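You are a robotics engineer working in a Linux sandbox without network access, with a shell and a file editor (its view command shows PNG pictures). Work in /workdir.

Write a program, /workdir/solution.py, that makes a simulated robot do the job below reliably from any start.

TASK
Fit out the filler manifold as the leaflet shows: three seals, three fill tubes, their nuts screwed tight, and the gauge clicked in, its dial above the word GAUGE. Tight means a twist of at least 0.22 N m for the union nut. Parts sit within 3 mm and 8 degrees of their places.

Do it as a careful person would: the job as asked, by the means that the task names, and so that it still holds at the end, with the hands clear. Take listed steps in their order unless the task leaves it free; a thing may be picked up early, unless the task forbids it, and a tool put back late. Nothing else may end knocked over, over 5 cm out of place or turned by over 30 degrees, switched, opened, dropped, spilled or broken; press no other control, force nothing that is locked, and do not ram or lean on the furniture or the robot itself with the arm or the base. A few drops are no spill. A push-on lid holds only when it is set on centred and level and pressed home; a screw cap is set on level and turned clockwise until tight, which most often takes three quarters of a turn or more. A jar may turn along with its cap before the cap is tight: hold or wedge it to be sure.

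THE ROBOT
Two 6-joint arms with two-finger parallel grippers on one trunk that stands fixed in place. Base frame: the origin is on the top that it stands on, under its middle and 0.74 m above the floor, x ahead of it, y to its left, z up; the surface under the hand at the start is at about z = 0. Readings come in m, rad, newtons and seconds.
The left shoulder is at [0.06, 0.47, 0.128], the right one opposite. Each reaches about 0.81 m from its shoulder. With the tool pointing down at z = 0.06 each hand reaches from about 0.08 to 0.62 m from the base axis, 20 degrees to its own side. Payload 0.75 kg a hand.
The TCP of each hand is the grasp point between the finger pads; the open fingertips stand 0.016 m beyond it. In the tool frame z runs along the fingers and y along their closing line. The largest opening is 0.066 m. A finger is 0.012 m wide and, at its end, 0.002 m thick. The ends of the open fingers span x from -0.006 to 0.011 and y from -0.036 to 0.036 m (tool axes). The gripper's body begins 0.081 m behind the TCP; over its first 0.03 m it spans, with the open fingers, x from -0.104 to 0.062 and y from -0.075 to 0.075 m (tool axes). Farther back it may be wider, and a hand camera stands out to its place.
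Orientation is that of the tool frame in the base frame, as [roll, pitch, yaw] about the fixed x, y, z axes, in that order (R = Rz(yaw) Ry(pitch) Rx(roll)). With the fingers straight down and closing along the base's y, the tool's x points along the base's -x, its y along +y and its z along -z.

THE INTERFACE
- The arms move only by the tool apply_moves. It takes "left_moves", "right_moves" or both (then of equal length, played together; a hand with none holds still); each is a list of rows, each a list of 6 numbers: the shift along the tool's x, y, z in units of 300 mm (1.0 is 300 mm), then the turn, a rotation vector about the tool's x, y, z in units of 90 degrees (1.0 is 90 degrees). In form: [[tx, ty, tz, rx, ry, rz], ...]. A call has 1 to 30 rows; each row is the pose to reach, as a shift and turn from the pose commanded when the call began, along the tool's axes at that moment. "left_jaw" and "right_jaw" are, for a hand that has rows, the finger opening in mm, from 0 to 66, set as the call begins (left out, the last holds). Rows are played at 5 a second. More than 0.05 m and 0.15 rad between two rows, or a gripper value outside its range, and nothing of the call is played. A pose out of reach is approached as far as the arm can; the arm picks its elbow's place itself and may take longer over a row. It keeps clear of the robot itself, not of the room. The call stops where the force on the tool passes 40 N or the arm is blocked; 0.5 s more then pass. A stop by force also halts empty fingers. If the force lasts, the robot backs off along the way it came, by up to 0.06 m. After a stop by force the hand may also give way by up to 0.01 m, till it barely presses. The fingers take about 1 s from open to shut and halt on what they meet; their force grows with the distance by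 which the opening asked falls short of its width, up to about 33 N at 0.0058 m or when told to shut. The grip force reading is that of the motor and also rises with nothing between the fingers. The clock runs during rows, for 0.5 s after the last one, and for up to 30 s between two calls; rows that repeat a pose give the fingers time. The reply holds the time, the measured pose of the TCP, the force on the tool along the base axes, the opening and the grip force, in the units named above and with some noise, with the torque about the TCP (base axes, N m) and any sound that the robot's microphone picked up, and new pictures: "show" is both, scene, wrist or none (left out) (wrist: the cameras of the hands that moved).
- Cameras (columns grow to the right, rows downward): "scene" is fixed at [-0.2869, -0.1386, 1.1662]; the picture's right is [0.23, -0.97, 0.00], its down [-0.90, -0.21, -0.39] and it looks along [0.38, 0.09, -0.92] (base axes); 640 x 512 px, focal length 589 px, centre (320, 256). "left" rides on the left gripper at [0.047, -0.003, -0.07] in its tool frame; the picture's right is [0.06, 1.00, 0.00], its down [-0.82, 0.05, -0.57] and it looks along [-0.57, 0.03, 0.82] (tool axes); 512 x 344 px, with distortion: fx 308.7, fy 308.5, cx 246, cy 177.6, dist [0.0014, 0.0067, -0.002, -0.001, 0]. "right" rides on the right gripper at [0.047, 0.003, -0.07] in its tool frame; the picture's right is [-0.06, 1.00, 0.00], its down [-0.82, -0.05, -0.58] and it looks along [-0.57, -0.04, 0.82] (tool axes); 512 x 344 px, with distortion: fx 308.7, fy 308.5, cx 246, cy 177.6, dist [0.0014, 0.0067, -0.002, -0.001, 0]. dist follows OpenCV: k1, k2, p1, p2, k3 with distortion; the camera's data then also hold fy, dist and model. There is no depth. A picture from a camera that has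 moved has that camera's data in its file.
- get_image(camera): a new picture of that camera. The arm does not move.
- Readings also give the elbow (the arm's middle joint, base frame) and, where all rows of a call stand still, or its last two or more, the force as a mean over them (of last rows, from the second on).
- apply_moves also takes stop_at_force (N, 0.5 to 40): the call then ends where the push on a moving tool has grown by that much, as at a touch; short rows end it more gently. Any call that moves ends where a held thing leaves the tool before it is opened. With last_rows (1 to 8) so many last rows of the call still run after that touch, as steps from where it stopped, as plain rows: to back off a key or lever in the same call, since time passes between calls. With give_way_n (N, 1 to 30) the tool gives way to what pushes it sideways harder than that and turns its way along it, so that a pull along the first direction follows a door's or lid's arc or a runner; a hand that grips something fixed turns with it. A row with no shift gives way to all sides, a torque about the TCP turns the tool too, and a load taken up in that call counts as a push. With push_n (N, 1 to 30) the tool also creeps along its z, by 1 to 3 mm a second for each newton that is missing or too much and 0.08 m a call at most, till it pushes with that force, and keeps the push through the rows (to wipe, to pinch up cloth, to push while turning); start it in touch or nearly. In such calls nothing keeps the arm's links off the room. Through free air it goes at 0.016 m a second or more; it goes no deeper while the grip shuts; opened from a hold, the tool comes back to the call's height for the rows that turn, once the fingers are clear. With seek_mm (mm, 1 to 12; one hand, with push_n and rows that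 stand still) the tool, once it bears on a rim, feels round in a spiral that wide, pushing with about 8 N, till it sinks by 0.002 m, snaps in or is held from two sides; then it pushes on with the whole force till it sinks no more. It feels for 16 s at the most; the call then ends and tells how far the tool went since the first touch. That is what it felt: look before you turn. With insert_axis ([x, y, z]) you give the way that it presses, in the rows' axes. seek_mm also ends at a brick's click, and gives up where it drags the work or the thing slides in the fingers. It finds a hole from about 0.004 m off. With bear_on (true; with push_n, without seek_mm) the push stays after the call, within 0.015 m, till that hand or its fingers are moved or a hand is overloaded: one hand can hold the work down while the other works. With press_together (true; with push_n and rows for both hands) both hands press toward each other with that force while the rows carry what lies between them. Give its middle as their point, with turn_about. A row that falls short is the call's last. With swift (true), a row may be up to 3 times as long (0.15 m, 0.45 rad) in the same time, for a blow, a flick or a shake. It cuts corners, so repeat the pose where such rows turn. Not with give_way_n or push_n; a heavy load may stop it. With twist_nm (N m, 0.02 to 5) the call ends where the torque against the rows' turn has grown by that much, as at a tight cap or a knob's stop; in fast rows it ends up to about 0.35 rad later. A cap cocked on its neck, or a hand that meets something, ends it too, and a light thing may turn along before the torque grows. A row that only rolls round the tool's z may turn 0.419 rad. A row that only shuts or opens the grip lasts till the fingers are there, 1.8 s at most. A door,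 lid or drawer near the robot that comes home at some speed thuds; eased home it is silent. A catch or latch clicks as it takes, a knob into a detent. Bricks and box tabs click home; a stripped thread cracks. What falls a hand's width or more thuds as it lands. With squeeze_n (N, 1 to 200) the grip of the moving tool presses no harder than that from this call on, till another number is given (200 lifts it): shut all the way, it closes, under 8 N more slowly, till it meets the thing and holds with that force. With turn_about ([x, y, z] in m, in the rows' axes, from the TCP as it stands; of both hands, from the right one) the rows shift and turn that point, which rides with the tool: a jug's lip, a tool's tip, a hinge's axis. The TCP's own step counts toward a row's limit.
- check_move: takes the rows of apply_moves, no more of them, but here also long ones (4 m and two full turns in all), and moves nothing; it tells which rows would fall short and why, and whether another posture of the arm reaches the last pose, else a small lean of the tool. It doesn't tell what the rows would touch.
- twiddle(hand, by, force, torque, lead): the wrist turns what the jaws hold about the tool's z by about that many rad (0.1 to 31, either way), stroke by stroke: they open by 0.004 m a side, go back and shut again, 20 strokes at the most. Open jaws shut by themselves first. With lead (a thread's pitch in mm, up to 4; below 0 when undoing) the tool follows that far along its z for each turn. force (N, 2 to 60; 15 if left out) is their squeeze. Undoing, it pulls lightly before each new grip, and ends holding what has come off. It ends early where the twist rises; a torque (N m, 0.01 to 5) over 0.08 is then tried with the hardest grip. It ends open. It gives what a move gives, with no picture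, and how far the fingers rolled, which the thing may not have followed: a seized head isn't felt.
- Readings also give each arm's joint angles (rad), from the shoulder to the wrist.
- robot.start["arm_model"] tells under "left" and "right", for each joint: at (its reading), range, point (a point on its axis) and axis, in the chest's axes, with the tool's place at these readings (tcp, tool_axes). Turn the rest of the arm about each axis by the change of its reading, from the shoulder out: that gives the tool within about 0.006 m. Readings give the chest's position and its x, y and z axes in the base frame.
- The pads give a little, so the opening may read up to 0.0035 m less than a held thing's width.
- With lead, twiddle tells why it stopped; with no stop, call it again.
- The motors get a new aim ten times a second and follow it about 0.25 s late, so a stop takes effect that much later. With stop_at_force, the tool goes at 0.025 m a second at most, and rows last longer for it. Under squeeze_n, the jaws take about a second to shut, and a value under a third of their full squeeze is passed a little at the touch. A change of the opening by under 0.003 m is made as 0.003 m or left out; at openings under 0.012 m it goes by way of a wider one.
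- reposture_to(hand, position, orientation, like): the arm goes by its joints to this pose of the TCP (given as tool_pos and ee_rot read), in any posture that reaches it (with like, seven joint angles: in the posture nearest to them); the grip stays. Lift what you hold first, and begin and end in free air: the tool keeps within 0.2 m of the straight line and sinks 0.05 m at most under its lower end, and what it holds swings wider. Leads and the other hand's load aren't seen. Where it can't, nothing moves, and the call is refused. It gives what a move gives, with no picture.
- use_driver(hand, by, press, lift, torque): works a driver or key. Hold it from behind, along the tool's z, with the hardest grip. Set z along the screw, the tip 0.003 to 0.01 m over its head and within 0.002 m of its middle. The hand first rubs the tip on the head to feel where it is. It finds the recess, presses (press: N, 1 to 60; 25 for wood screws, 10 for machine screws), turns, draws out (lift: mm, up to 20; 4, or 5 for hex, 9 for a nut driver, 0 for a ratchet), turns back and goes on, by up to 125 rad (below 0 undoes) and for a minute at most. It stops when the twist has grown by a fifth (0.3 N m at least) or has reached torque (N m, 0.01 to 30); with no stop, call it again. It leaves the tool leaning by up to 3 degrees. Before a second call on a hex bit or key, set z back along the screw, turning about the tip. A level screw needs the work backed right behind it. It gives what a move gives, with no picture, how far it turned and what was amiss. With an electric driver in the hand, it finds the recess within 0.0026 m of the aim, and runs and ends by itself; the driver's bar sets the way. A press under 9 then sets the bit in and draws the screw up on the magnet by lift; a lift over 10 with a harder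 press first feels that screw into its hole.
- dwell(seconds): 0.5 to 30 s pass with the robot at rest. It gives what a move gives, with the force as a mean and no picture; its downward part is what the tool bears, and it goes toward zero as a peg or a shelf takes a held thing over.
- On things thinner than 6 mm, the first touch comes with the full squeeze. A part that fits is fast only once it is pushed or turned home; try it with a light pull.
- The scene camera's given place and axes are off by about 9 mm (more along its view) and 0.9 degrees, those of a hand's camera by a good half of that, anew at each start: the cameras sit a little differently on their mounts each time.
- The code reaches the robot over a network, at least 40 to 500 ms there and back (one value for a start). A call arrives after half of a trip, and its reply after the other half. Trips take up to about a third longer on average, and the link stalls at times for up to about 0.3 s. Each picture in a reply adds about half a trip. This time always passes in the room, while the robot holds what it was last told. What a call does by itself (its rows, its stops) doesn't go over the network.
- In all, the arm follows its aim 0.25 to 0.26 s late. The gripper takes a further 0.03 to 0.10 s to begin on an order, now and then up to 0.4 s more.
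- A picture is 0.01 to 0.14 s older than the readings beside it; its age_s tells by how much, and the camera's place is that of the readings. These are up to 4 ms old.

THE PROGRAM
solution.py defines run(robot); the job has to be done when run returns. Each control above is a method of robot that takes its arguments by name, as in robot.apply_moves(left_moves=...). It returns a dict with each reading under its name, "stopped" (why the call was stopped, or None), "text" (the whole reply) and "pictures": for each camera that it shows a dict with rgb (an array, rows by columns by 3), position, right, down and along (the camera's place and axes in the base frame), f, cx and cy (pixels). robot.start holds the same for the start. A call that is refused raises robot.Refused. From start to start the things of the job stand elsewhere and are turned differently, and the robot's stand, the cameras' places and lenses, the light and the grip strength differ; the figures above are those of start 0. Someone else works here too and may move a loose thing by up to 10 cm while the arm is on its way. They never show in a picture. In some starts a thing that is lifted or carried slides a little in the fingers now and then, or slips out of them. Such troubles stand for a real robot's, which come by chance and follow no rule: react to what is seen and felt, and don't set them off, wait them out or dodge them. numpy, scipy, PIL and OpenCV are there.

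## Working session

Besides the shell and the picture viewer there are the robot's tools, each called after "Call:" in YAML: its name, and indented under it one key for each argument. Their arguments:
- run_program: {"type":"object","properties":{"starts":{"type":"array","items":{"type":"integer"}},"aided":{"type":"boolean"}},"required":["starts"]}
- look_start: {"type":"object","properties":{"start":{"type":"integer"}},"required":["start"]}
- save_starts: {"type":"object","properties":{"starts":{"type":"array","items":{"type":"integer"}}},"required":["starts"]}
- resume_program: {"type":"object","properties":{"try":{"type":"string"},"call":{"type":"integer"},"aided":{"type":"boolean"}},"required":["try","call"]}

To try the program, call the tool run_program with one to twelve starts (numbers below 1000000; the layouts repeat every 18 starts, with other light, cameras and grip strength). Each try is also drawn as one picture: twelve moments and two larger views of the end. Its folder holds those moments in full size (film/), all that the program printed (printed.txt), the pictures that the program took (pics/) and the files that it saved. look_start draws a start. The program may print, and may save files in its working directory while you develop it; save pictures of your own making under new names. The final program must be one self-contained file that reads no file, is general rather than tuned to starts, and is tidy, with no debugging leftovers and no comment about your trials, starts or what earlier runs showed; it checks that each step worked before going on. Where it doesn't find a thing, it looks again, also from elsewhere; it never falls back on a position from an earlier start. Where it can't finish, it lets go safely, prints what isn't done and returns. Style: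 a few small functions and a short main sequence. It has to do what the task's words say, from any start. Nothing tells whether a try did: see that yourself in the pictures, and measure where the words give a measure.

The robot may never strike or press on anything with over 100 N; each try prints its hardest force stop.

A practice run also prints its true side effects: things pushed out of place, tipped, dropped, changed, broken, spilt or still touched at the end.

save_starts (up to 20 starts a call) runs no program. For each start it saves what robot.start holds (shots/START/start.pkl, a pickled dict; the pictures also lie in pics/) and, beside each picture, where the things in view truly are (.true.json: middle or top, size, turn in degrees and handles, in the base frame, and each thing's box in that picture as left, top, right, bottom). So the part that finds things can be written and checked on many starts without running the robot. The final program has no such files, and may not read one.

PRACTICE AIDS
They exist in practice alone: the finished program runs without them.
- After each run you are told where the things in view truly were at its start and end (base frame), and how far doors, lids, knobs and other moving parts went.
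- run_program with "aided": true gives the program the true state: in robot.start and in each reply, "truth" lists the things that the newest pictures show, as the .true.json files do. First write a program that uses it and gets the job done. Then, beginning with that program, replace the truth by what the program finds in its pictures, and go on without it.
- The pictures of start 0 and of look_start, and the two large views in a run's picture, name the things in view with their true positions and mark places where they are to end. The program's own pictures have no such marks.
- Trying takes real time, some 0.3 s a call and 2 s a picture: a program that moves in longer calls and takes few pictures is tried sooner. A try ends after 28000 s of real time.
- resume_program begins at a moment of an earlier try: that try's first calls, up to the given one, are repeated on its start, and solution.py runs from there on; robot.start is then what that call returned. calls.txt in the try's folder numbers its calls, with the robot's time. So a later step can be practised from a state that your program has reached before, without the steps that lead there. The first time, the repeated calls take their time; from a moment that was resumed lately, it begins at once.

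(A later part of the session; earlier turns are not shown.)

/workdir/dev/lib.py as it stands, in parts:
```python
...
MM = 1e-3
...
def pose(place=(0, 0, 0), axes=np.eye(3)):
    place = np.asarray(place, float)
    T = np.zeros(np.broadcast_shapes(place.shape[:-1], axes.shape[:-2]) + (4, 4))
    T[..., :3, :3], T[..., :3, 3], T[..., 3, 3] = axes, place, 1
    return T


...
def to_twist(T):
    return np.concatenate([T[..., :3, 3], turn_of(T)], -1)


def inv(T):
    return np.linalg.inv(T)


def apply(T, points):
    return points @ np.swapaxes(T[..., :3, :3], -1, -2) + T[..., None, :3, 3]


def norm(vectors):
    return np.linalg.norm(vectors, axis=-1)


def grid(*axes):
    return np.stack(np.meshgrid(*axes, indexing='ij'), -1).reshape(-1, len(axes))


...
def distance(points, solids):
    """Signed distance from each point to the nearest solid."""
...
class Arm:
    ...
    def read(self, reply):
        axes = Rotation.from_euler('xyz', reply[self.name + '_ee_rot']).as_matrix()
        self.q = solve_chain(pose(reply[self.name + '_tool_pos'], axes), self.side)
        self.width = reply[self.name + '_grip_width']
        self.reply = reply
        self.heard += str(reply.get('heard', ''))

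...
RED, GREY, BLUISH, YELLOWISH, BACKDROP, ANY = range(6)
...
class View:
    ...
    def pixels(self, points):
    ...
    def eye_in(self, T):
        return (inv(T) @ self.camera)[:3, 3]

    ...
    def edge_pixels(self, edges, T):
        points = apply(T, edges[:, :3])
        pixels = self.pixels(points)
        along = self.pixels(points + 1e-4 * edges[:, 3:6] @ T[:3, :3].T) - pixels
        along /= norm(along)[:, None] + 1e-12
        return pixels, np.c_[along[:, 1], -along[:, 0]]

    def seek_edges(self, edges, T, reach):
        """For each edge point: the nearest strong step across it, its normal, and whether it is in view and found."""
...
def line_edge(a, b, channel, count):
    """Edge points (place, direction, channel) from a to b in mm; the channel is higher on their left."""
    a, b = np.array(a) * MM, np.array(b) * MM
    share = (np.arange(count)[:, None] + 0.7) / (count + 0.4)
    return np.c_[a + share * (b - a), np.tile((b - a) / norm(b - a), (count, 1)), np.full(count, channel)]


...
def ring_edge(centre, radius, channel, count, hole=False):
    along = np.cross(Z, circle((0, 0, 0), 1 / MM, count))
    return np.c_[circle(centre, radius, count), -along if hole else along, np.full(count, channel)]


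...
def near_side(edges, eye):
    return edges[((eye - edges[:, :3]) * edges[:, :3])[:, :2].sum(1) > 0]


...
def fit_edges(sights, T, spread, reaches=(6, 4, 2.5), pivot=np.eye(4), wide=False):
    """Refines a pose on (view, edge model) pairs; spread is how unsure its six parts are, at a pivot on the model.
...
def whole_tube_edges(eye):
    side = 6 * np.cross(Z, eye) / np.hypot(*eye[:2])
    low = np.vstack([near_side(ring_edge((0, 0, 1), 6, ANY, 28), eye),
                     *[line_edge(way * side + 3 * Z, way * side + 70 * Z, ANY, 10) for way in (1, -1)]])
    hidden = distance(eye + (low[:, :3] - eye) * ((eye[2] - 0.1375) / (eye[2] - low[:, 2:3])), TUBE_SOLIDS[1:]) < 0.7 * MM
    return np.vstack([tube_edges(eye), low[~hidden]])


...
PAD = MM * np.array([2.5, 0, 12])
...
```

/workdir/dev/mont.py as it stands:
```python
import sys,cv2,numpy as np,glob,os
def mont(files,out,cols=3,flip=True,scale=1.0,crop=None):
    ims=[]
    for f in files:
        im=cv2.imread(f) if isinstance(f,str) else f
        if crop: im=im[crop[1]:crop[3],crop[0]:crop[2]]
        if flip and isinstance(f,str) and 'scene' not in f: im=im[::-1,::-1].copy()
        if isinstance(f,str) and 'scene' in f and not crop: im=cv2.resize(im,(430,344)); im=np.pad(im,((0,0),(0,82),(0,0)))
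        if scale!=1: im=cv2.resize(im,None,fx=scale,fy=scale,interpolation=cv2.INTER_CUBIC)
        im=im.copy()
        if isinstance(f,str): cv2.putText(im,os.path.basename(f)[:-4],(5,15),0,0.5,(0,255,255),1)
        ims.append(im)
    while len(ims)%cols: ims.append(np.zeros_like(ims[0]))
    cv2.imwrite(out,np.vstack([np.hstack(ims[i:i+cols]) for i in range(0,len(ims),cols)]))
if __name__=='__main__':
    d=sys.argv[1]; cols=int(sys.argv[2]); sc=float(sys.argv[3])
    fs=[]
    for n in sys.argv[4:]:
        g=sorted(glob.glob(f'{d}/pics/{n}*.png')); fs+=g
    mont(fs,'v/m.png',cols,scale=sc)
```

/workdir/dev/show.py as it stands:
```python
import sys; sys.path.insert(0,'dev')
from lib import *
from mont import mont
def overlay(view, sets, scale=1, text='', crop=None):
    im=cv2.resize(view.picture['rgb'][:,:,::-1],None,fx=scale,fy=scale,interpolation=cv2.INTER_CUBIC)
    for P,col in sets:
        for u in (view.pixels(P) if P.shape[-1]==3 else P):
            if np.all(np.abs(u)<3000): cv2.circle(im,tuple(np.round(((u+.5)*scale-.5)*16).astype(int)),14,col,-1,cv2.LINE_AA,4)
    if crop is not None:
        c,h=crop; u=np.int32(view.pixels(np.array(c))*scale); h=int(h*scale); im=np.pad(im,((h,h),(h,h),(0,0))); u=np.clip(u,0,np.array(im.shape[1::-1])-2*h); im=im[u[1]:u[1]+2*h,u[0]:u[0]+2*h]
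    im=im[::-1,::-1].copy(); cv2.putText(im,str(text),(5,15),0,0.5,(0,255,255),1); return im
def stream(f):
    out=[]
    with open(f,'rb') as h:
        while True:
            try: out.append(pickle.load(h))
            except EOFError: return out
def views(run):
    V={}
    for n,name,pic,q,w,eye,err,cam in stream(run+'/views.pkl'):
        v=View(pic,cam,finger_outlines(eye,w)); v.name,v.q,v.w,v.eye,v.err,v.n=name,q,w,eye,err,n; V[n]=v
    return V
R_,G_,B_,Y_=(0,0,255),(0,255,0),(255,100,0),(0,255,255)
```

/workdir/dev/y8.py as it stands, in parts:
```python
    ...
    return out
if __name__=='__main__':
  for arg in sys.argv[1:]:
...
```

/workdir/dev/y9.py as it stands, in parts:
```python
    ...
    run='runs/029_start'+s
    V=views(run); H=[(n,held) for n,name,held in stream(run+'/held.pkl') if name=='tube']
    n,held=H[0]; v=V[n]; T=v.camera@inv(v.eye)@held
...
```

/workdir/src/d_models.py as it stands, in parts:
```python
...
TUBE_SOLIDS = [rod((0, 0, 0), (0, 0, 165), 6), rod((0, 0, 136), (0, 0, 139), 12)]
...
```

View /workdir/v/m.png

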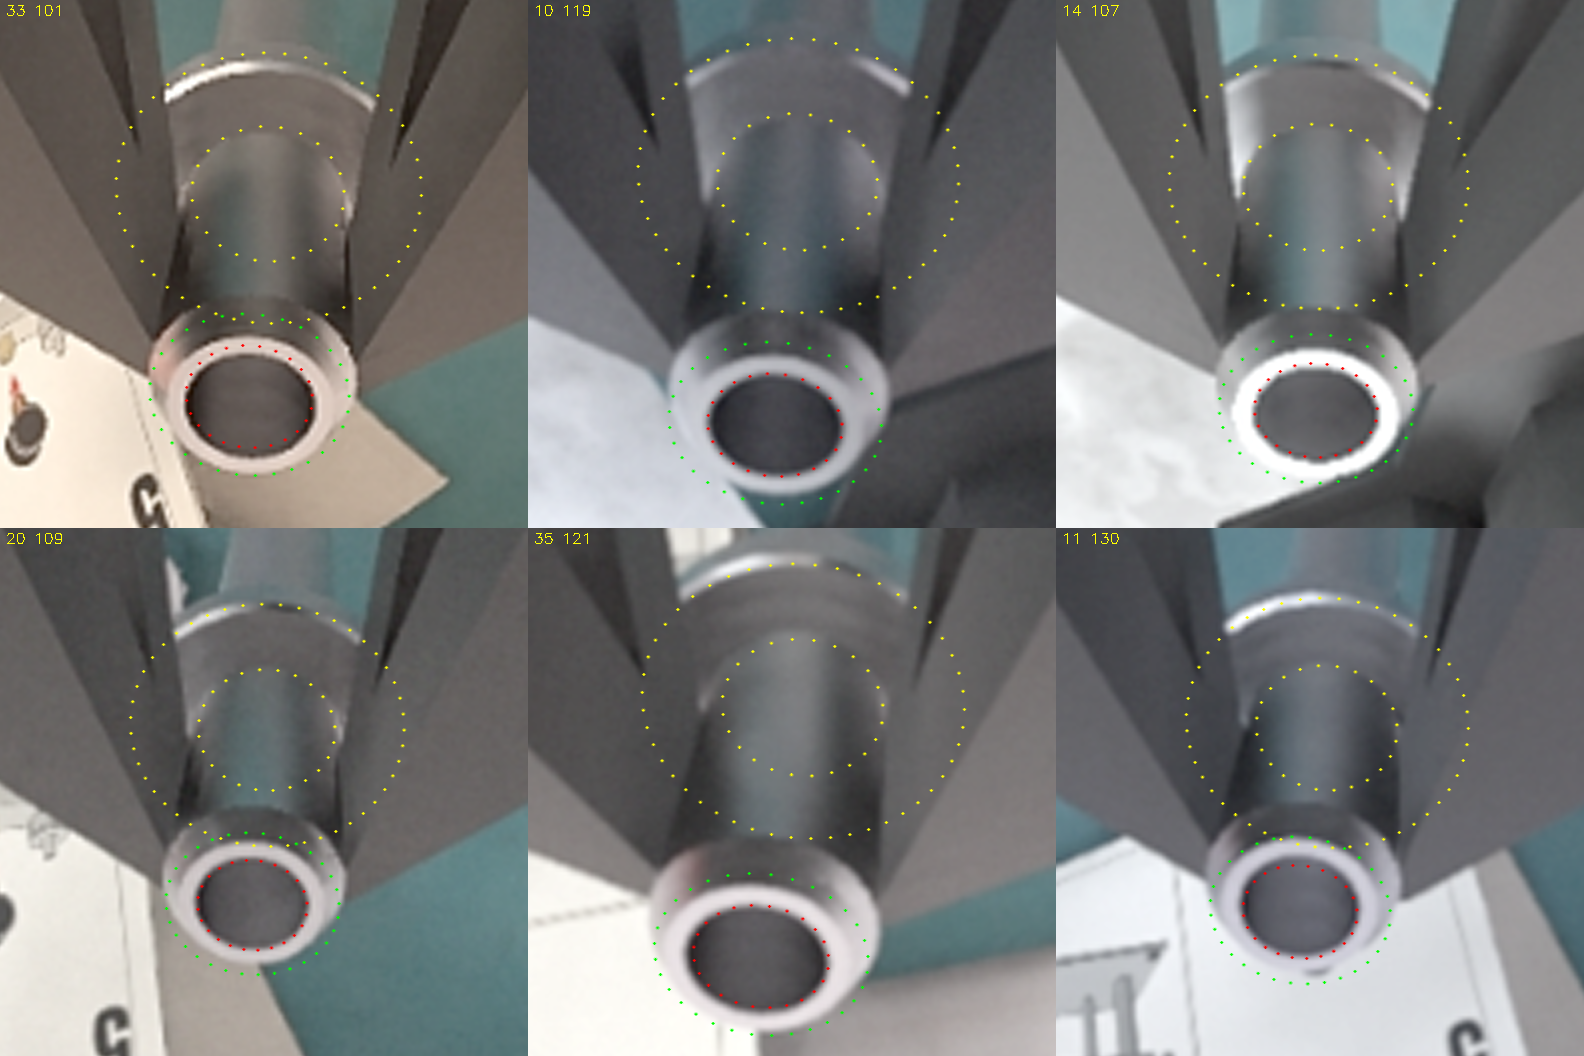

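```bash
cd /workdir; sed -n '/tube of head 3/,/setting the nut of head 1/p' runs/029_start10/notes.txt | cut -c1-210 | head -120
```

```text
[109] ===== the tube of head 3
[109] plan tube -0.2234 left pitch 64.0 [0.193 0.098 2.086 0.908 1.671 0.757] [1.012 0.438 1.507 1.264 0.987 1.355]
[112] again tube 0.7424 1 [-0.025 -0.716  0.267  0.001 -0.002  0.   ]
[113] again tube 0.7879 1 [-0.358  0.144  0.664 -0.002 -0.001 -0.   ]
[116] settle 2 [ 0.145  0.288 -0.375]
[117] shut 0.0115 [ 0.354 -0.023 -0.148]
[119] in hand [0.77, 0.79, 0.21] [-1.693  0.097  4.368 -0.527 -9.463 -1.063] w 0.0115 TRUE (array([ 2.9,  1.7, -3.5]), 0) 
[120] in hand [0.65, 0.7, 0.72] [-0.029  0.03   0.261 -2.204 -2.883 -4.29 ] w 0.0115 TRUE (array([ 2.2,  1.1, -2.9]), 1) 
[120] drift 0.8333 [0.027 0.16  0.002] [0.23  0.393 0.15 ]
[122] settle 1 [-0.304 -0.128 -1.094]
[123]   sink [  1.456   1.254 129.428] [1.8, -1.4, 5.2]
[124]   sink [  0.178   0.929 121.479] [0.0, -0.1, 2.7]
[125]   down [  0.65    2.029 112.162] [10.6, -18.3, 3.6]
[126]   down [ 1.137  3.764 88.525] [0.2, -0.1, 3.5]
[127]   down [ 0.701  2.527 70.691] [1.8, -2.0, 5.1]
[128]   down [ 1.247  2.541 49.691] [1.2, -2.2, 4.1]
[129]   down [-0.004  1.608 30.903] [1.9, -2.2, 4.9]
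[130]   down [ 0.057  1.033 11.101] [2.2, -2.1, 4.3]
[131]   sink [-0.071  2.755  2.005] [-7.3, 12.4, -0.8]
[132]   sink [ 0.043  2.096 -2.841] [-8.6, 16.1, 0.7]
[132] down [ 0.043  2.096 -2.841]
[134] tube home? 0.6515 [ 0.227  0.283 -0.164 -0.002 -0.004  0.   ] ([0.21, -0.085, 0.106], 0, -83.0)
[134] CHECKPOINT s5
[134] ===== the tube of head 2
[134] plan tube -0.1626 left pitch 64.0 [ 2.017 -0.084  2.31  -0.831  1.711 -0.749] [ 1.62   0.214  1.854 -1.344  0.959 -1.294]
[137] again tube 0.5846 1 [ 0.227  0.916  0.363 -0.001 -0.001  0.   ]
[138] again tube 0.7463 1 [-0.783 -0.12   0.115  0.004 -0.001  0.   ]
[140] settle 1 [-0.322 -0.244  0.947]
[141] shut 0.0115 [-0.307 -0.253  0.58 ]
[143] in hand [0.58, 0.61, 0.55] [-0.91   0.115  4.354 -0.504 -7.074 -2.26 ] w 0.0115 TRUE (array([ 1.2,  1.5, -3.6]), 0) 
[144] in hand [0.73, 0.7, 0.71] [ -1.752   0.079   3.299  -0.56  -38.458  -1.022] w 0.0115 TRUE (array([ 4. ,  0.6, -4.3]), 1) 
[145] in hand [0.63, 0.55, 0.62] [ 1.114 -0.005 -2.355 -2.453 37.539 -3.792] w 0.0115 TRUE (array([ 1.7, -0.1, -4.5]), 3) 
[146] in hand [0.71, 0.77, 0.73] [ -1.279   0.007   2.348   2.03  -31.93    2.395] w 0.0115 TRUE (array([ 4.7,  0.2, -5. ]), 1) 
[147] in hand [0.61, 0.53, 0.62] [ 1.114 -0.012 -2.234 -1.455 31.199 -1.903] w 0.0115 TRUE (array([ 2. ,  0.7, -5. ]), 2) 
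[148] in hand [0.7, 0.47, 0.51] [ 0.031 -0.053 -0.003  2.513 -4.97   3.981] w 0.0115 TRUE (array([ 2.5,  0.5, -4.8]), 1) 
[148] drift 1.0 [-0.437  0.454 -0.009] [0.17  0.119 0.149]
[153] settle 4 [0.252 0.11  0.083]
[154]   sink [ -3.349   0.793 130.815] [2.0, 9.3, -2.5]
[155]   sink [ -1.379  -1.278 130.834] [-1.8, -1.5, 10.3]
[156]   sink [ -1.105  -1.583 130.861] [0.0, -2.2, 7.0]
[156] landed on the rim [0. 0. 0.]
[158] in hand [0.67, 0.65, 0.67] [  0.311   0.002  -0.282   2.857 -19.3     6.467] w 0.0115 TRUE (array([ 1.6,  0.7, -4.3]), 1) 
[159] in hand [0.68, 0.48, 0.52] [ -0.669   0.003   1.318   0.362 -18.568   2.58 ] w 0.0115 TRUE (array([ 3. ,  0.7, -4.4]), 1) 
[159] drift 0.9706 [-0.615  0.714  0.007] [0.092 0.113 0.149]
[166] settle 6 [-0.099 -0.819  0.408]
[167]   sink [ -2.405   0.681 131.272] [1.3, 1.5, 2.1]
[168]   sink [ -1.922   1.395 126.017] [-0.9, -2.3, 5.2]
[169]   down [ -3.266   1.959 111.435] [-1.4, -14.5, 1.9]
[170]   down [-3.978  2.338 90.07 ] [-1.2, -2.2, 4.6]
[171]   down [-4.191  2.239 71.255] [-1.4, -2.8, 3.9]
[172]   down [-3.332  1.211 48.912] [-1.3, -1.7, 4.1]
[173]   down [-2.342  1.104 31.702] [0.6, -1.7, 5.3]
[174]   down [-0.172 -1.346 18.605] [0.9, -4.5, 8.3]
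[175]   sink [ 0.153 -1.197 17.648] [3.9, 4.9, 2.2]
[176]   sink [-0.231 -0.508 15.758] [4.6, 5.7, 1.5]
[177]   sink [-0.522  0.286  9.762] [1.4, 6.1, 0.2]
[178]   sink [-1.091  0.554  4.614] [1.9, -2.1, 4.6]
[179]   sink [-0.917  1.109 -2.836] [1.5, 2.7, 2.1]
[179] down [-0.917  1.109 -2.836]
[181] tube home? 0.6769 [ 0.67   0.234 -0.766  0.003 -0.002 -0.   ] ([0.21, -0.01, 0.106], 0, -129.0)
[181] CHECKPOINT s6
[181] ===== the tube of head 1
[181] plan tube -0.1342 left pitch 64.0 [ 1.665  0.028  2.178 -0.837  1.725 -0.768] [ 1.667  0.377  1.604 -1.05   1.61  -1.125]
[182] again tube 0.7538 1 [ 0.449  0.341  0.408 -0.003 -0.001  0.   ]
[183] again tube 0.7761 1 [-0.399  0.085  0.479 -0.005 -0.002  0.   ]
[185] settle 1 [ 0.202  0.159 -0.833]
[186] shut 0.0115 [ 0.082 -0.023 -1.058]
[188] in hand [0.65, 0.65, 0.59] [ -2.101   0.109   5.147  -0.626 -10.662  -3.337] w 0.0115 TRUE (array([ 2.6,  0.2, -4.3]), 0) 
[189] in hand [0.54, 0.55, 0.54] [ -2.363   0.414   5.27   -0.203 -33.35    4.164] w 0.0115 TRUE (array([ 5.7,  0.3, -7.1]), 0) 
[190] in hand [0.57, 0.55, 0.55] [ 0.017 -0.066 -0.551  0.487 18.221  0.266] w 0.0115 TRUE (array([ 4.7,  0.7, -8.8]), 2) 
[191] in hand [0.55, 0.54, 0.49] [ -0.16    0.169   0.845  -1.999 -21.992  -2.3  ] w 0.0115 TRUE (array([ 5.4, -0.8, -7.3]), 1) 
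[191] drift 0.8333 [-0.155  0.18   0.003] [0.467 0.136 0.15 ]
[193] settle 1 [0.381 0.157 0.15 ]
[194]   sink [ -5.056  -0.265 131.249] [0.5, -0.3, 2.2]
[195]   sink [ -3.03   -0.621 127.329] [-2.0, -4.3, 10.4]
[196]   sink [  2.315  -1.121 127.391] [-3.0, -8.1, 13.4]
[197]   sink [  2.059  -1.216 127.392] [0.1, -10.0, 13.1]
[197] landed on the rim [0. 0. 0.]
[199] in hand [0.66, 0.63, 0.66] [  0.503   0.087   0.153   5.461 -42.542  10.394] w 0.0115 TRUE (array([ 5.1,  0.3, -8.4]), 1) 
[200] in hand [0.46, 0.5, 0.49] [  0.117   0.358   0.598  -0.779 -25.513   0.387] w 0.0115 TRUE (array([ 5.5,  0.1, -7.2]), 2) 
[200] drift 1.0 [0.057 0.552 0.004] [0.367 0.124 0.15 ]
[207] settle 6 [-0.38   0.059  0.928]
[208]   sink [ -3.681  -2.351 130.716] [-0.5, -2.4, 4.4]
[209]   sink [ -3.216  -1.843 128.512] [-1.2, -3.6, 3.6]
[210]   sink [ -1.835  -2.509 127.71 ] [-2.9, -5.1, 9.8]
[211]   sink [ -0.642  -1.882 127.704] [-2.0, -13.0, 11.1]
[211] landed on the rim [0. 0. 0.]
[213] in hand [0.5, 0.49, 0.49] [  0.398   0.133  -0.221  -1.033 -16.071   0.307] w 0.0115 TRUE (array([ 4.6,  0. , -8.1]), 1) 
[214] in hand [0.51, 0.51, 0.53] [ -0.041   0.099   0.416  -1.465 -11.689  -2.463] w 0.0115 TRUE (array([ 5. , -0.7, -6.9]), 2) 
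[214] drift 0.8333 [0.358 0.084 0.009] [0.375 0.138 0.15 ]
[220] settle 5 [-0.453  0.347  0.142]
[221]   sink [ -2.955   0.591 132.475] [-0.9, -0.7, 3.9]
[222]   sink [ -1.866   0.607 127.039] [-1.5, -3.7, 4.2]
[223]   sink [ -1.295   0.581 122.665] [-0.6, -2.6, 4.3]
[224]   down [ -0.931   0.357 113.797] [-2.6, -17.2, 2.8]
[225]   down [-0.606  0.575 91.622] [0.2, -0.7, 3.3]
[226]   down [-0.858  0.198 73.458] [-0.5, -1.7, 4.5]
[227]   down [-0.173  0.001 53.597] [0.4, -2.0, 4.2]
[228]   down [ 0.655  0.185 32.862] [0.5, -2.4, 4.1]
[229]   down [ 1.701 -0.628 14.661] [1.7, -4.0, 4.8]
[230]   sink [ 1.82  -0.426 12.194] [1.3, -1.0, 3.1]
[231]   sink [ 2.006 -0.512 10.325] [1.5, -4.3, 3.8]
[232]   sink [ 2.178 -0.64   7.558] [2.9, -0.9, 3.8]
[233]   sink [ 2.426 -0.674  5.374] [1.5, -3.8, 4.2]
[234]   sink [ 2.391 -1.025  3.885] [3.6, 1.8, 3.2]
[235]   sink [ 2.721 -0.586  2.09 ] [3.6, 3.5, 3.0]
[236]   sink [ 2.511 -0.733  0.797] [3.2, 1.7, 3.2]
[237]   sink [ 2.07  -0.143 -4.484] [1.5, -4.9, 3.4]
[237] down [ 2.07  -0.143 -4.484]
[239] tube home? 0.6866 [ 1.731  0.054 -2.764 -0.002 -0.003  0.   ] ([0.21, 0.065, 0.106], 0, -112.0)
[239] CHECKPOINT s7
[239] ===== setting the nut of head 1
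```

```bash
cd /workdir; cat > dev/z1.py <<'E'
import sys,glob; sys.path.insert(0,'dev')
from show import *
import lib; lib.note=lambda *a:None
# radii of the top ring on first in-hand views, with depth at the prior
rows=[]
for run in sorted(glob.glob('runs/029_*')):
    V=views(run); H=[(n,held) for n,name,held in stream(run+'/held.pkl') if name=='tube']
    txt=open(run+'/notes.txt').read()
    shut=[int(l[1:l.index(']')]) for l in txt.split('\n') if '] shut 0.011' in l or '] shut 0.012' in l]
    for n,held in H:
        if n-2 not in shut and n-3 not in shut: continue
        if any(r[0]==run and abs(r[1]-n)<2 for r in rows): continue
        v=V[n]; T=v.camera@inv(v.eye)@held
        out=[]
        for r,hole in ((3.9,True),(5.0,False)):
            e=ring_edge((0,0,165),r,GREY,40,hole=hole)
            T1=fit_edges([(v,lambda eye:np.vstack([ring_edge((0,0,165),3.9,GREY,40,hole=True)]))],T,[1*MM,1*MM,1e-5,1e-6,1e-6,1e-6],(5,3,2.5))[0]
            f,nm,sh,g=v.seek_edges(e,T1,2.5)
            # back-project on the top plane
            P=grid(np.arange(-8,8,.02),np.arange(-8,8,.02),[165])*MM
            from scipy.spatial import cKDTree
            if hole: tree=cKDTree(v.pixels(apply(T1,P)))
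            pts=P[tree.query(f)[1]][:,:2]/MM
            rad=norm(pts); out.append((np.median(rad[g]),g.mean(),np.std(rad[g])))
        rows.append((run,n,out)); print(run[-7:],n,np.round(out,2).ravel(),(to_twist(inv(T)@T1)/MM)[:2].round(1))
a=np.array([r[2] for r in rows]); print(a.mean(0),a.std(0), (a[:,0,0]+a[:,1,0]).mean()/2,(a[:,0,0]+a[:,1,0]).std()/2)
E
python3 dev/z1.py
cat > dev/z2.py <<'E'
import sys,glob; sys.path.insert(0,'dev')
from show import *
C=stream('runs/029_start10/calls.pkl')
print([k for k in C[0][3]])
# idle arm readings over time
for key in ('right_tool_pos','right_ee_rot','right_joint angles'):
    A=np.array([c[3][key] for c in C[112:200]]); print(key,A[0],(A.std(0)/MM).round(2))
E
python3 dev/z2.py
```

```text
start10 119 [3.81 1.   0.02 5.04 0.75 0.11] [0. 0.]
start10 143 [3.86 1.   0.02 5.1  0.85 0.07] [0.9 0. ]
start10 188 [3.8  1.   0.02 5.01 0.8  0.12] [-0.1  0.1]
start11 130 [4.07 0.88 0.06 5.21 0.57 0.14] [-0.4 -0. ]
start11 157 [3.87 0.88 0.02 5.12 0.82 0.04] [ 0.2 -0.1]
start11 184 [3.99 0.9  0.02 5.28 0.82 0.07] [ 0.  -0.1]
start12 105 [3.99 0.92 0.05 5.16 0.88 0.07] [-0.8 -0.1]
start12 141 [3.89 0.92 0.03 5.02 0.88 0.13] [-1.5 -0. ]
start14 107 [3.89 1.   0.04 5.19 0.88 0.12] [0.4 0. ]
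start14 135 [3.93 1.   0.02 5.12 0.88 0.08] [0.4 0.1]
start14 162 [3.89 0.15 0.33  nan 0.    nan] [-0.7 -0.1]
start15 109 [3.97 0.9  0.02 5.14 0.88 0.14] [ 0.2 -0.1]
start15 163 [3.9  0.9  0.04 5.16 0.88 0.06] [ 0.3 -0.1]
start15 190 [3.89 0.95 0.03 5.12 0.88 0.07] [ 0.4 -0.1]
start15 220 [3.95 0.9  0.02 5.15 0.82 0.15] [ 0. -0.]
start19 105 [4.04 0.9  0.03 5.23 0.7  0.1 ] [ 0.1 -0.1]
start19 148 [3.89 0.95 0.03 5.26 0.65 0.09] [ 0.3 -0.1]
start19 180 [3.93 0.98 0.03 5.2  0.57 0.07] [-0.  -0.1]
start19 205 [4.01 0.95 0.02 5.25 0.6  0.08] [ 0.3 -0.2]
start20 109 [3.92 1.   0.02 5.1  0.8  0.09] [-0.1 -0.1]
start20 168 [3.93 1.   0.03 5.09 0.88 0.04] [0.3 0.1]
start20 213 [3.94 1.   0.03 5.11 0.82 0.06] [-0.4  0.1]
start27 119 [4.04 0.95 0.03 5.17 0.9  0.04] [ 0.7 -0.2]
start27 146 [3.93 0.92 0.03 5.09 0.7  0.05] [ 0.1 -0.1]
start27 204 [4.   0.95 0.03 5.16 0.85 0.1 ] [ 0.2 -0.2]
start33 101 [3.95 1.   0.02 5.05 0.8  0.04] [0.7 0.1]
start33 145 [4.   1.   0.03 5.12 0.78 0.08] [ 0. -0.]
start33 182 [4.04 1.   0.03 5.15 0.8  0.08] [ 0.2 -0.1]
start34 109 [3.93 1.   0.03 5.32 0.62 0.1 ] [ 0.2 -0.1]
start34 164 [3.97 1.   0.02 5.31 0.9  0.06] [ 0.3 -0.3]
start34 190 [3.92 0.98 0.03 5.25 0.88 0.09] [ 0.  -0.2]
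start34 243 [3.93 0.98 0.02 5.29 0.88 0.08] [ 0.1 -0.3]
start35 121 [4.04 0.95 0.02 5.32 0.6  0.07] [ 0.2 -0.2]
start35 144 [3.9  0.92 0.02 5.17 0.85 0.11] [ 0.1 -0.1]
start35 178 [3.91 0.92 0.02 5.16 0.4  0.08] [ 0.4 -0.1]
_start8 119 [3.86 0.98 0.03 5.06 0.5  0.11] [0.2 0. ]
_start8 172 [3.58 0.9  0.57 5.55 0.3  0.14] [-2.6  0.1]
_start8 280 [3.87 1.   0.02 5.08 0.92 0.15] [ 0. -0.]
_start8 308 [3.87 0.95 0.02 5.04 0.78 0.14] [-0.2 -0.1]
[[3.925 0.935 0.049]
 [  nan 0.745   nan]] [[0.085 0.134 0.098]
 [  nan 0.188   nan]] nan nan
['stopped', 'text', 't', 'left_tool_pos', 'left_ee_rot', 'left_ft_force', 'left_wrist_torque', 'left_grip_width', 'left_grip_force', 'left_joint angles', 'left_elbow', 'right_tool_pos', 'right_ee_rot', 'right_ft_force', 'right_wrist_torque', 'right_grip_width', 'right_grip_force', 'right_joint angles', 'right_elbow', "right joints allow a turn about the tool's z of", 'chest position', 'chest axes', 'truth', 'pictures']
right_tool_pos [ 0.268 -0.473  0.34 ] [0.5  0.2  0.21]
right_ee_rot [-3.117  0.084 -3.093] [0.46 0.84 0.63]
right_joint angles [ 0.005 -0.478  0.     1.649 -0.023  1.887 -0.052] [0.81 1.86 0.   1.14 0.45 0.98 0.  ]
numpy/_core/fromnumeric.py:3860: RuntimeWarning: Mean of empty slice.
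  return _methods._mean(a, axis=axis, dtype=dtype,
numpy/_core/_methods.py:144: RuntimeWarning: invalid value encountered in scalar divide
  ret = ret.dtype.type(ret / rcount)
numpy/_core/_methods.py:222: RuntimeWarning: Degrees of freedom <= 0 for slice
  ret = _var(a, axis=axis, dtype=dtype, out=out, ddof=ddof,
numpy/_core/_methods.py:180: RuntimeWarning: invalid value encountered in divide
  arrmean = um.true_divide(arrmean, div, out=arrmean,
numpy/_core/_methods.py:214: RuntimeWarning: invalid value encountered in scalar divide
  ret = ret.dtype.type(ret / rcount)
```

```bash
cd /workdir; cat > dev/z2.py <<'E'
import sys,glob; sys.path.insert(0,'dev')
from show import *
for s in (10,33):
  C=stream('runs/029_start%d/calls.pkl'%s)
  for key in ('right_tool_pos','right_ee_rot','right_joint angles'):
    A=np.array([c[3][key] for c in C[125:150]]); print(key,A[0],(np.diff(A,axis=0).std(0)/MM/1.41).round(2))
    if s==10: print(A[:6]*1000)
print(repr(C[125][3]['right_ee_rot']),repr(C[125][3]['right_tool_pos']),repr(C[125][3]['right_joint angles']))
print(C[125][3]["right joints allow a turn about the tool's z of"])
E
python3 dev/z2.py
```

```text
right_tool_pos [ 0.267 -0.474  0.339] [0.03 0.02 0.04]
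[[ 266.7 -473.6  339.4]
 [ 266.7 -473.6  339.4]
 [ 266.6 -473.6  339.5]
 [ 266.6 -473.6  339.5]
 [ 266.5 -473.6  339.5]
 [ 266.5 -473.7  339.5]]
right_ee_rot [-3.115  0.082 -3.095] [0.   0.28 0.  ]
[[-3115.    82. -3095.]
 [-3115.    82. -3095.]
 [-3115.    82. -3095.]
 [-3115.    82. -3095.]
 [-3115.    82. -3095.]
 [-3115.    82. -3095.]]
right_joint angles [ 0.003 -0.482  0.     1.651 -0.023  1.888 -0.052] [0.14 0.14 0.   0.28 0.14 0.28 0.  ]
[[   3. -482.    0. 1651.  -23. 1888.  -52.]
 [   3. -482.    0. 1651.  -23. 1888.  -52.]
 [   3. -482.    0. 1651.  -23. 1888.  -52.]
 [   3. -482.    0. 1651.  -23. 1888.  -52.]
 [   3. -482.    0. 1651.  -23. 1888.  -52.]
 [   3. -482.    0. 1651.  -23. 1888.  -52.]]
right_tool_pos [ 0.266 -0.458  0.341] [0.02 0.03 0.05]
right_ee_rot [3.042 0.091 3.113] [0.   0.   0.14]
right_joint angles [-0.037 -0.49   0.     1.656  0.105  1.885  0.023] [0.14 0.   0.   0.   0.   0.   0.  ]
[3.042, 0.091, 3.113] [0.2655, -0.4576, 0.3407] [-0.037, -0.49, 0.0, 1.656, 0.105, 1.885, 0.023]Traceback (most recent call last):
  File "/workdir/dev/z2.py", line 9, in <module>
    print(C[125][3]["right joints allow a turn about the tool's z of"])
          ~~~~~~~~~^^^^^^^^^^^^^^^^^^^^^^^^^^^^^^^^^^^^^^^^^^^^^^^^^^^
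KeyError: "right joints allow a turn about the tool's z of"
```

```bash
cd /workdir; cat > dev/z3.py <<'E'
import sys,glob; sys.path.insert(0,'dev')
from show import *
import lib; lib.note=lambda *a:None
def firsts():
  for run in sorted(glob.glob('runs/029_*')):
    V=views(run); H=[(n,held) for n,name,held in stream(run+'/held.pkl') if name=='tube']
    txt=open(run+'/notes.txt').read(); last=-9
    shut=[int(l[1:l.index(']')]) for l in txt.split('\n') if '] shut 0.011' in l or '] shut 0.012' in l]
    for n,held in H:
        if (n-2 not in shut and n-3 not in shut) or n-last<2: continue
        last=n
        yield run,n,V[n],held
if __name__=='__main__':
  ims=[]
  for run,n,v,held in list(firsts())[::2]:
    T=v.camera@inv(v.eye)@held
    e=whole_tube_edges(v.eye_in(T)); e=e[e[:,2]<.1]
    ims.append(overlay(v,[(apply(T,e[:,:3]),R_)],4,'%s %d'%(run[-2:],n),crop=(apply(T,np.array([[0,0,.02]]))[0],36)))
  mont(ims,'v/m.png',5)
E
python3 dev/z3.py
```

```text
(no output)
```

View /workdir/v/m.png

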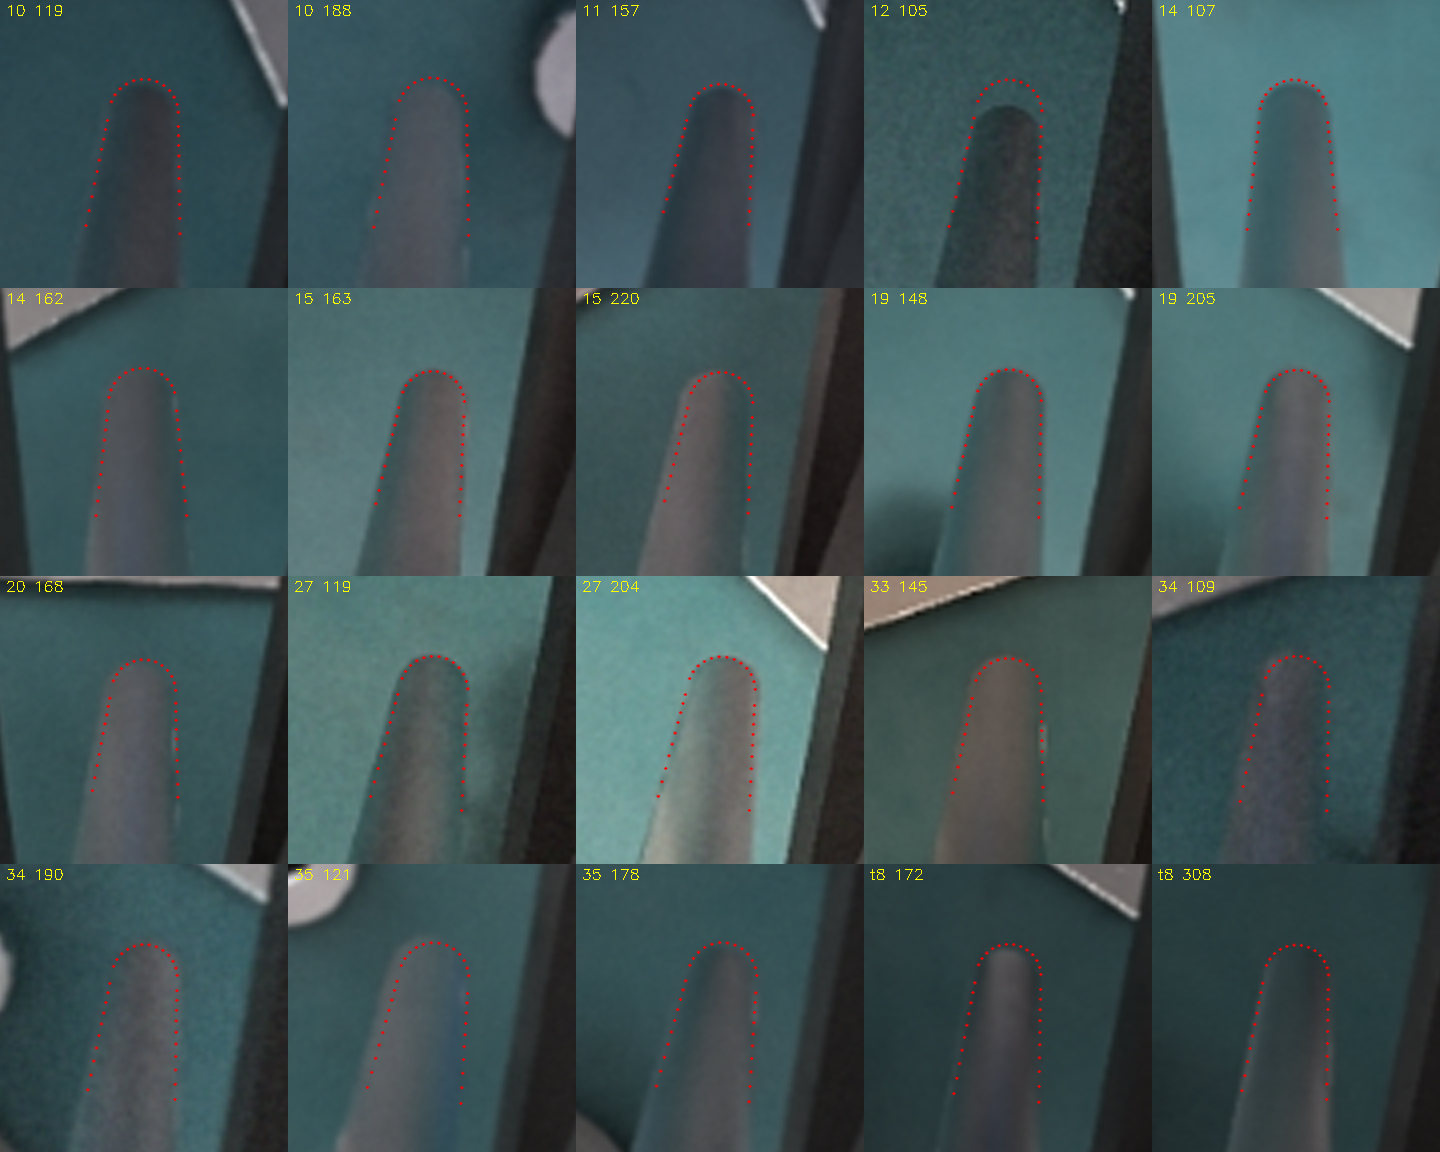

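```bash
cd /workdir; cat > dev/z4.py <<'E'
import sys,glob; sys.path.insert(0,'dev')
from z3 import *
def make(ch,r=6.2,zt=0.5,top=70):
  def edges(eye):
    side = r * np.cross(Z, eye) / np.hypot(*eye[:2])
    low = np.vstack([near_side(ring_edge((0, 0, zt), r-.3, ch, 32, hole=True), eye),
                     line_edge(side + top * Z, side + 3 * Z, ch, 12), line_edge(-side + 3 * Z, -side + top * Z, ch, 12)])
    hidden = distance(eye + (low[:, :3] - eye) * ((eye[2] - 0.1375) / (eye[2] - low[:, 2:3])), TUBE_SOLIDS[1:]) < 0.7 * MM
    return np.vstack([ring_edge((0,0,165),3.95,GREY,16,hole=True),ring_edge((0,0,165),5.15,GREY,20),low[~hidden]])
  return edges
F=list(firsts())
if __name__=='__main__':
 res={}
 for name,ed in (('any',make(ANY)),('back',make(BACKDROP))):
  out=[]
  for run,n,v,held in F:
    tool=v.camera@inv(v.eye); T0=tool@held
    T,share,cov=fit_edges([(v,ed)],T0,[1.5*MM,.7*MM,1.5*MM,.012,.03,.012],(6,4,2.5),inv(held)@pose(PAD))
    yy=(inv(held)[:3,1]); xx=np.cross(yy,Z)
    d=lambda p:(lambda q:[q@xx,q@yy,q[2]])((apply(inv(T0)@T,np.array([p]))[0]-p)/MM)
    e=ed(v.eye_in(T)); low=e[e[:,2]<.1]; f,nm,sh,g=v.seek_edges(low,T,2.5); off=((f-v.edge_pixels(low,T)[0])*nm).sum(1)
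    arc=low[:,2]<2*MM
    out.append([share,*d([0,0,0]),*d([0,0,.165]),g.mean(),np.median(off[g&arc]),np.median(off[g&~arc])])
  res[name]=np.array(out)
 for i,(run,n,v,held) in enumerate(F): print(run[-2:],n,res['any'][i].round(1)[:7],res['back'][i].round(1))
 for k in res: print(k,np.nanmedian(res[k],0),np.nanmedian(np.abs(res[k]-np.nanmedian(res[k],0)),0)*1.48)
E
python3 dev/z4.py 2>/dev/null
```

```text
10 119 [ 0.9 -1.3  0.1 -1.4 -1.4  0.  -1.4] [ 0.8 -1.   0.4 -1.2 -1.1  0.  -1.2  0.9  0.   0.4]
10 143 [ 0.9 -2.   0.6 -0.7 -1.6  0.  -0.7] [ 0.9 -2.2  0.9 -0.8 -1.7  0.  -0.8  1.  -0.1  0.1]
10 188 [ 0.7 -1.5  0.8 -1.6 -1.4 -0.  -1.6] [ 0.9 -1.5  1.  -1.6 -1.4 -0.  -1.6  1.   0.1  0.3]
11 130 [ 0.8 -4.1  2.5  0.8  1.   0.   0.7] [ 0.9 -4.5  1.9  0.6  0.9 -0.   0.5  1.   0.3  0.4]
11 157 [ 1.  -0.8 -0.1 -0.7 -0.7  0.2 -0.7] [ 1.  -0.9 -0.2 -0.3 -0.4  0.2 -0.3  1.   0.   0.2]
11 184 [0.8 1.2 1.4 1.2 0.9 0.  1.2] [ 0.8  0.7  1.5  1.1  0.8  0.   1.1  1.  -0.1 -0. ]
12 105 [ 1.  -4.7  0.3 -0.4  0.4  0.1 -0.5] [ 1.  -5.   0.3 -0.5  0.3  0.1 -0.6  1.   0.1  0.1]
12 141 [ 0.9 -1.   0.6 -1.5  0.1  0.1 -1.5] [ 0.8 -1.   0.1 -1.4  0.2  0.1 -1.4  0.9  0.2  0.2]
14 107 [ 1.  -0.4 -0.1 -0.1 -0.4 -0.  -0.1] [ 1.  -0.5 -0.   0.1 -0.3 -0.   0.1  1.  -0.   0.3]
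14 135 [ 1.  -0.1  0.9 -0.1 -0.5 -0.1 -0.1] [ 0.9 -0.5  1.1 -0.2 -0.6 -0.1 -0.2  1.   0.  -0.1]
14 162 [ 0.6 -0.3  0.7 -1.6  1.  -0.  -1.6] [ 0.5 -0.2  0.6 -0.8  0.4  0.4 -0.8  1.  -0.  -0.1]
15 109 [0.9 0.5 0.8 0.3 0.1 0.1 0.3] [ 0.8  0.4  1.6 -0.  -0.2  0.1 -0.   0.8 -0.2 -0.3]
15 163 [ 1.   0.3  0.   0.1 -0.3  0.1  0.1] [ 0.8  0.1 -0.8  0.  -0.3  0.1  0.   0.9 -0.1  0. ]
15 190 [ 1.  -0.2  0.1 -0.3 -0.7  0.1 -0.3] [ 0.9 -0.3 -0.9 -0.5 -0.8  0.1 -0.5  0.9 -0.2 -0.4]
15 220 [0.8 0.3 1.4 0.2 0.1 0.  0.2] [ 0.8  0.2  2.2 -0.1 -0.1  0.  -0.1  0.8 -0.1 -0.2]
19 105 [0.9 1.1 0.5 1.3 0.9 0.1 1.3] [ 0.7  1.1  0.8  1.1  0.8  0.1  1.1  0.8 -0.1 -0.3]
19 148 [ 0.9  0.3 -0.4  0.7  0.2  0.1  0.7] [ 0.8  0.2 -0.4  0.4  0.   0.1  0.4  0.9 -0.2 -0.4]
19 180 [0.9 0.6 0.1 0.4 0.4 0.1 0.4] [ 0.8  0.6 -0.2  0.3  0.2  0.1  0.3  1.  -0.1 -0.4]
19 205 [0.9 0.6 0.2 1.1 0.6 0.1 1.1] [ 0.9  0.4 -0.2  1.   0.5  0.1  1.   1.  -0.1 -0.2]
20 109 [ 0.9  0.   0.1 -0.5 -0.2  0.1 -0.5] [ 1.  -0.1  0.2 -0.6 -0.3  0.1 -0.6  1.  -0.  -0.2]
20 168 [ 0.9 -0.8  1.5 -0.6 -0.7 -0.1 -0.6] [ 1.  -0.6  1.4 -0.6 -0.8 -0.1 -0.6  1.   0.1 -0.2]
20 213 [ 0.8  0.5  1.2 -0.2  0.2 -0.  -0.2] [ 0.8  0.1  1.3 -0.4  0.1 -0.  -0.4  0.7  0.   0.1]
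27 119 [ 1.   0.5  0.4  0.7 -0.1  0.1  0.7] [ 0.7  0.1 -0.4  0.6 -0.2  0.1  0.6  0.7  0.1 -0.1]
27 146 [ 0.9 -0.2 -0.  -0.4 -0.5  0.2 -0.4] [ 0.9 -0.4 -0.6 -0.3 -0.4  0.2 -0.3  1.   0.1  0.3]
27 204 [ 1.   0.3 -0.5  0.5  0.2  0.2  0.5] [ 1.  -0.  -0.8  0.5  0.2  0.2  0.5  1.   0.1  0.3]
33 101 [ 0.9  0.   1.2 -0.3 -0.9 -0.1 -0.3] [ 0.9 -0.5  2.3 -0.4 -1.  -0.1 -0.4  0.9  0.1  0.2]
33 145 [0.9 0.4 0.7 0.2 0.1 0.  0.2] [0.9 1.2 1.2 0.3 0.2 0.  0.3 1.  0.2 0.1]
33 182 [ 0.9  0.7 -0.1  0.6  0.2  0.1  0.6] [1.  1.4 0.5 0.8 0.4 0.1 0.8 1.  0.2 0.4]
34 109 [0.8 0.9 1.2 0.9 0.6 0.1 0.9] [ 0.8  0.8  1.8  0.8  0.4  0.1  0.8  1.  -0.3 -0.9]
34 164 [ 0.9  1.  -0.1  1.1  0.7  0.2  1.1] [ 0.9  0.9 -0.4  1.2  0.7  0.2  1.2  1.  -0.  -0.1]
34 190 [ 0.8  0.8 -0.4  0.7  0.5  0.2  0.7] [ 0.8  1.  -0.7  0.6  0.5  0.2  0.6  1.  -0.3 -0.7]
34 243 [ 0.9  0.1 -1.1  0.7  0.5  0.2  0.7] [ 0.8  0.5 -1.3  0.9  0.7  0.2  0.9  0.9 -0.2  0.4]
35 121 [0.7 1.3 1.5 1.4 1.  0.1 1.4] [ 0.7  1.1  1.9  1.3  1.   0.1  1.3  0.8 -0.2 -0.4]
35 144 [ 0.9  0.1  0.5 -0.  -0.1  0.1 -0. ] [ 0.9  0.   0.6 -0.1 -0.2  0.1 -0.1  1.  -0.1 -0.2]
35 178 [ 0.6 -0.9  0.5 -0.3 -0.6  0.1 -0.3] [ 0.7 -0.8  0.2 -0.3 -0.6  0.1 -0.3  0.7 -0.   0.1]
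t8 119 [ 0.6 -1.3  0.9 -0.9 -1.   0.1 -0.9] [ 0.7 -1.1  1.4 -0.9 -1.   0.1 -0.9  1.  -0.3 -0.7]
t8 172 [ 0.5 -1.9  1.4 -3.4  0.2  0.  -3.5] [ 0.7 -0.9  0.4 -3.1  0.5  0.  -3.1  0.9 -0.3 -0.5]
t8 280 [ 0.8 -1.   0.9 -1.  -1.   0.1 -1. ] [ 0.9 -0.8  0.4 -0.9 -0.8  0.1 -0.9  1.  -0.   0.1]
t8 308 [ 0.6  0.   0.1 -0.9 -0.6  0.1 -0.9] [ 0.6 -0.7 -0.6 -1.  -0.7  0.1 -1.   0.6  0.   1. ]
any [ 0.89   0.02   0.521 -0.054  0.117  0.071 -0.054  0.923  0.     0.114] [0.081 0.927 0.693 1.022 0.833 0.091 1.024 0.114 0.04  0.258]
back [ 0.849 -0.059  0.415 -0.125 -0.076  0.08  -0.126  1.    -0.031 -0.025] [0.12  1.005 1.18  1.006 0.809 0.09  0.974 0.    0.139 0.393]
```

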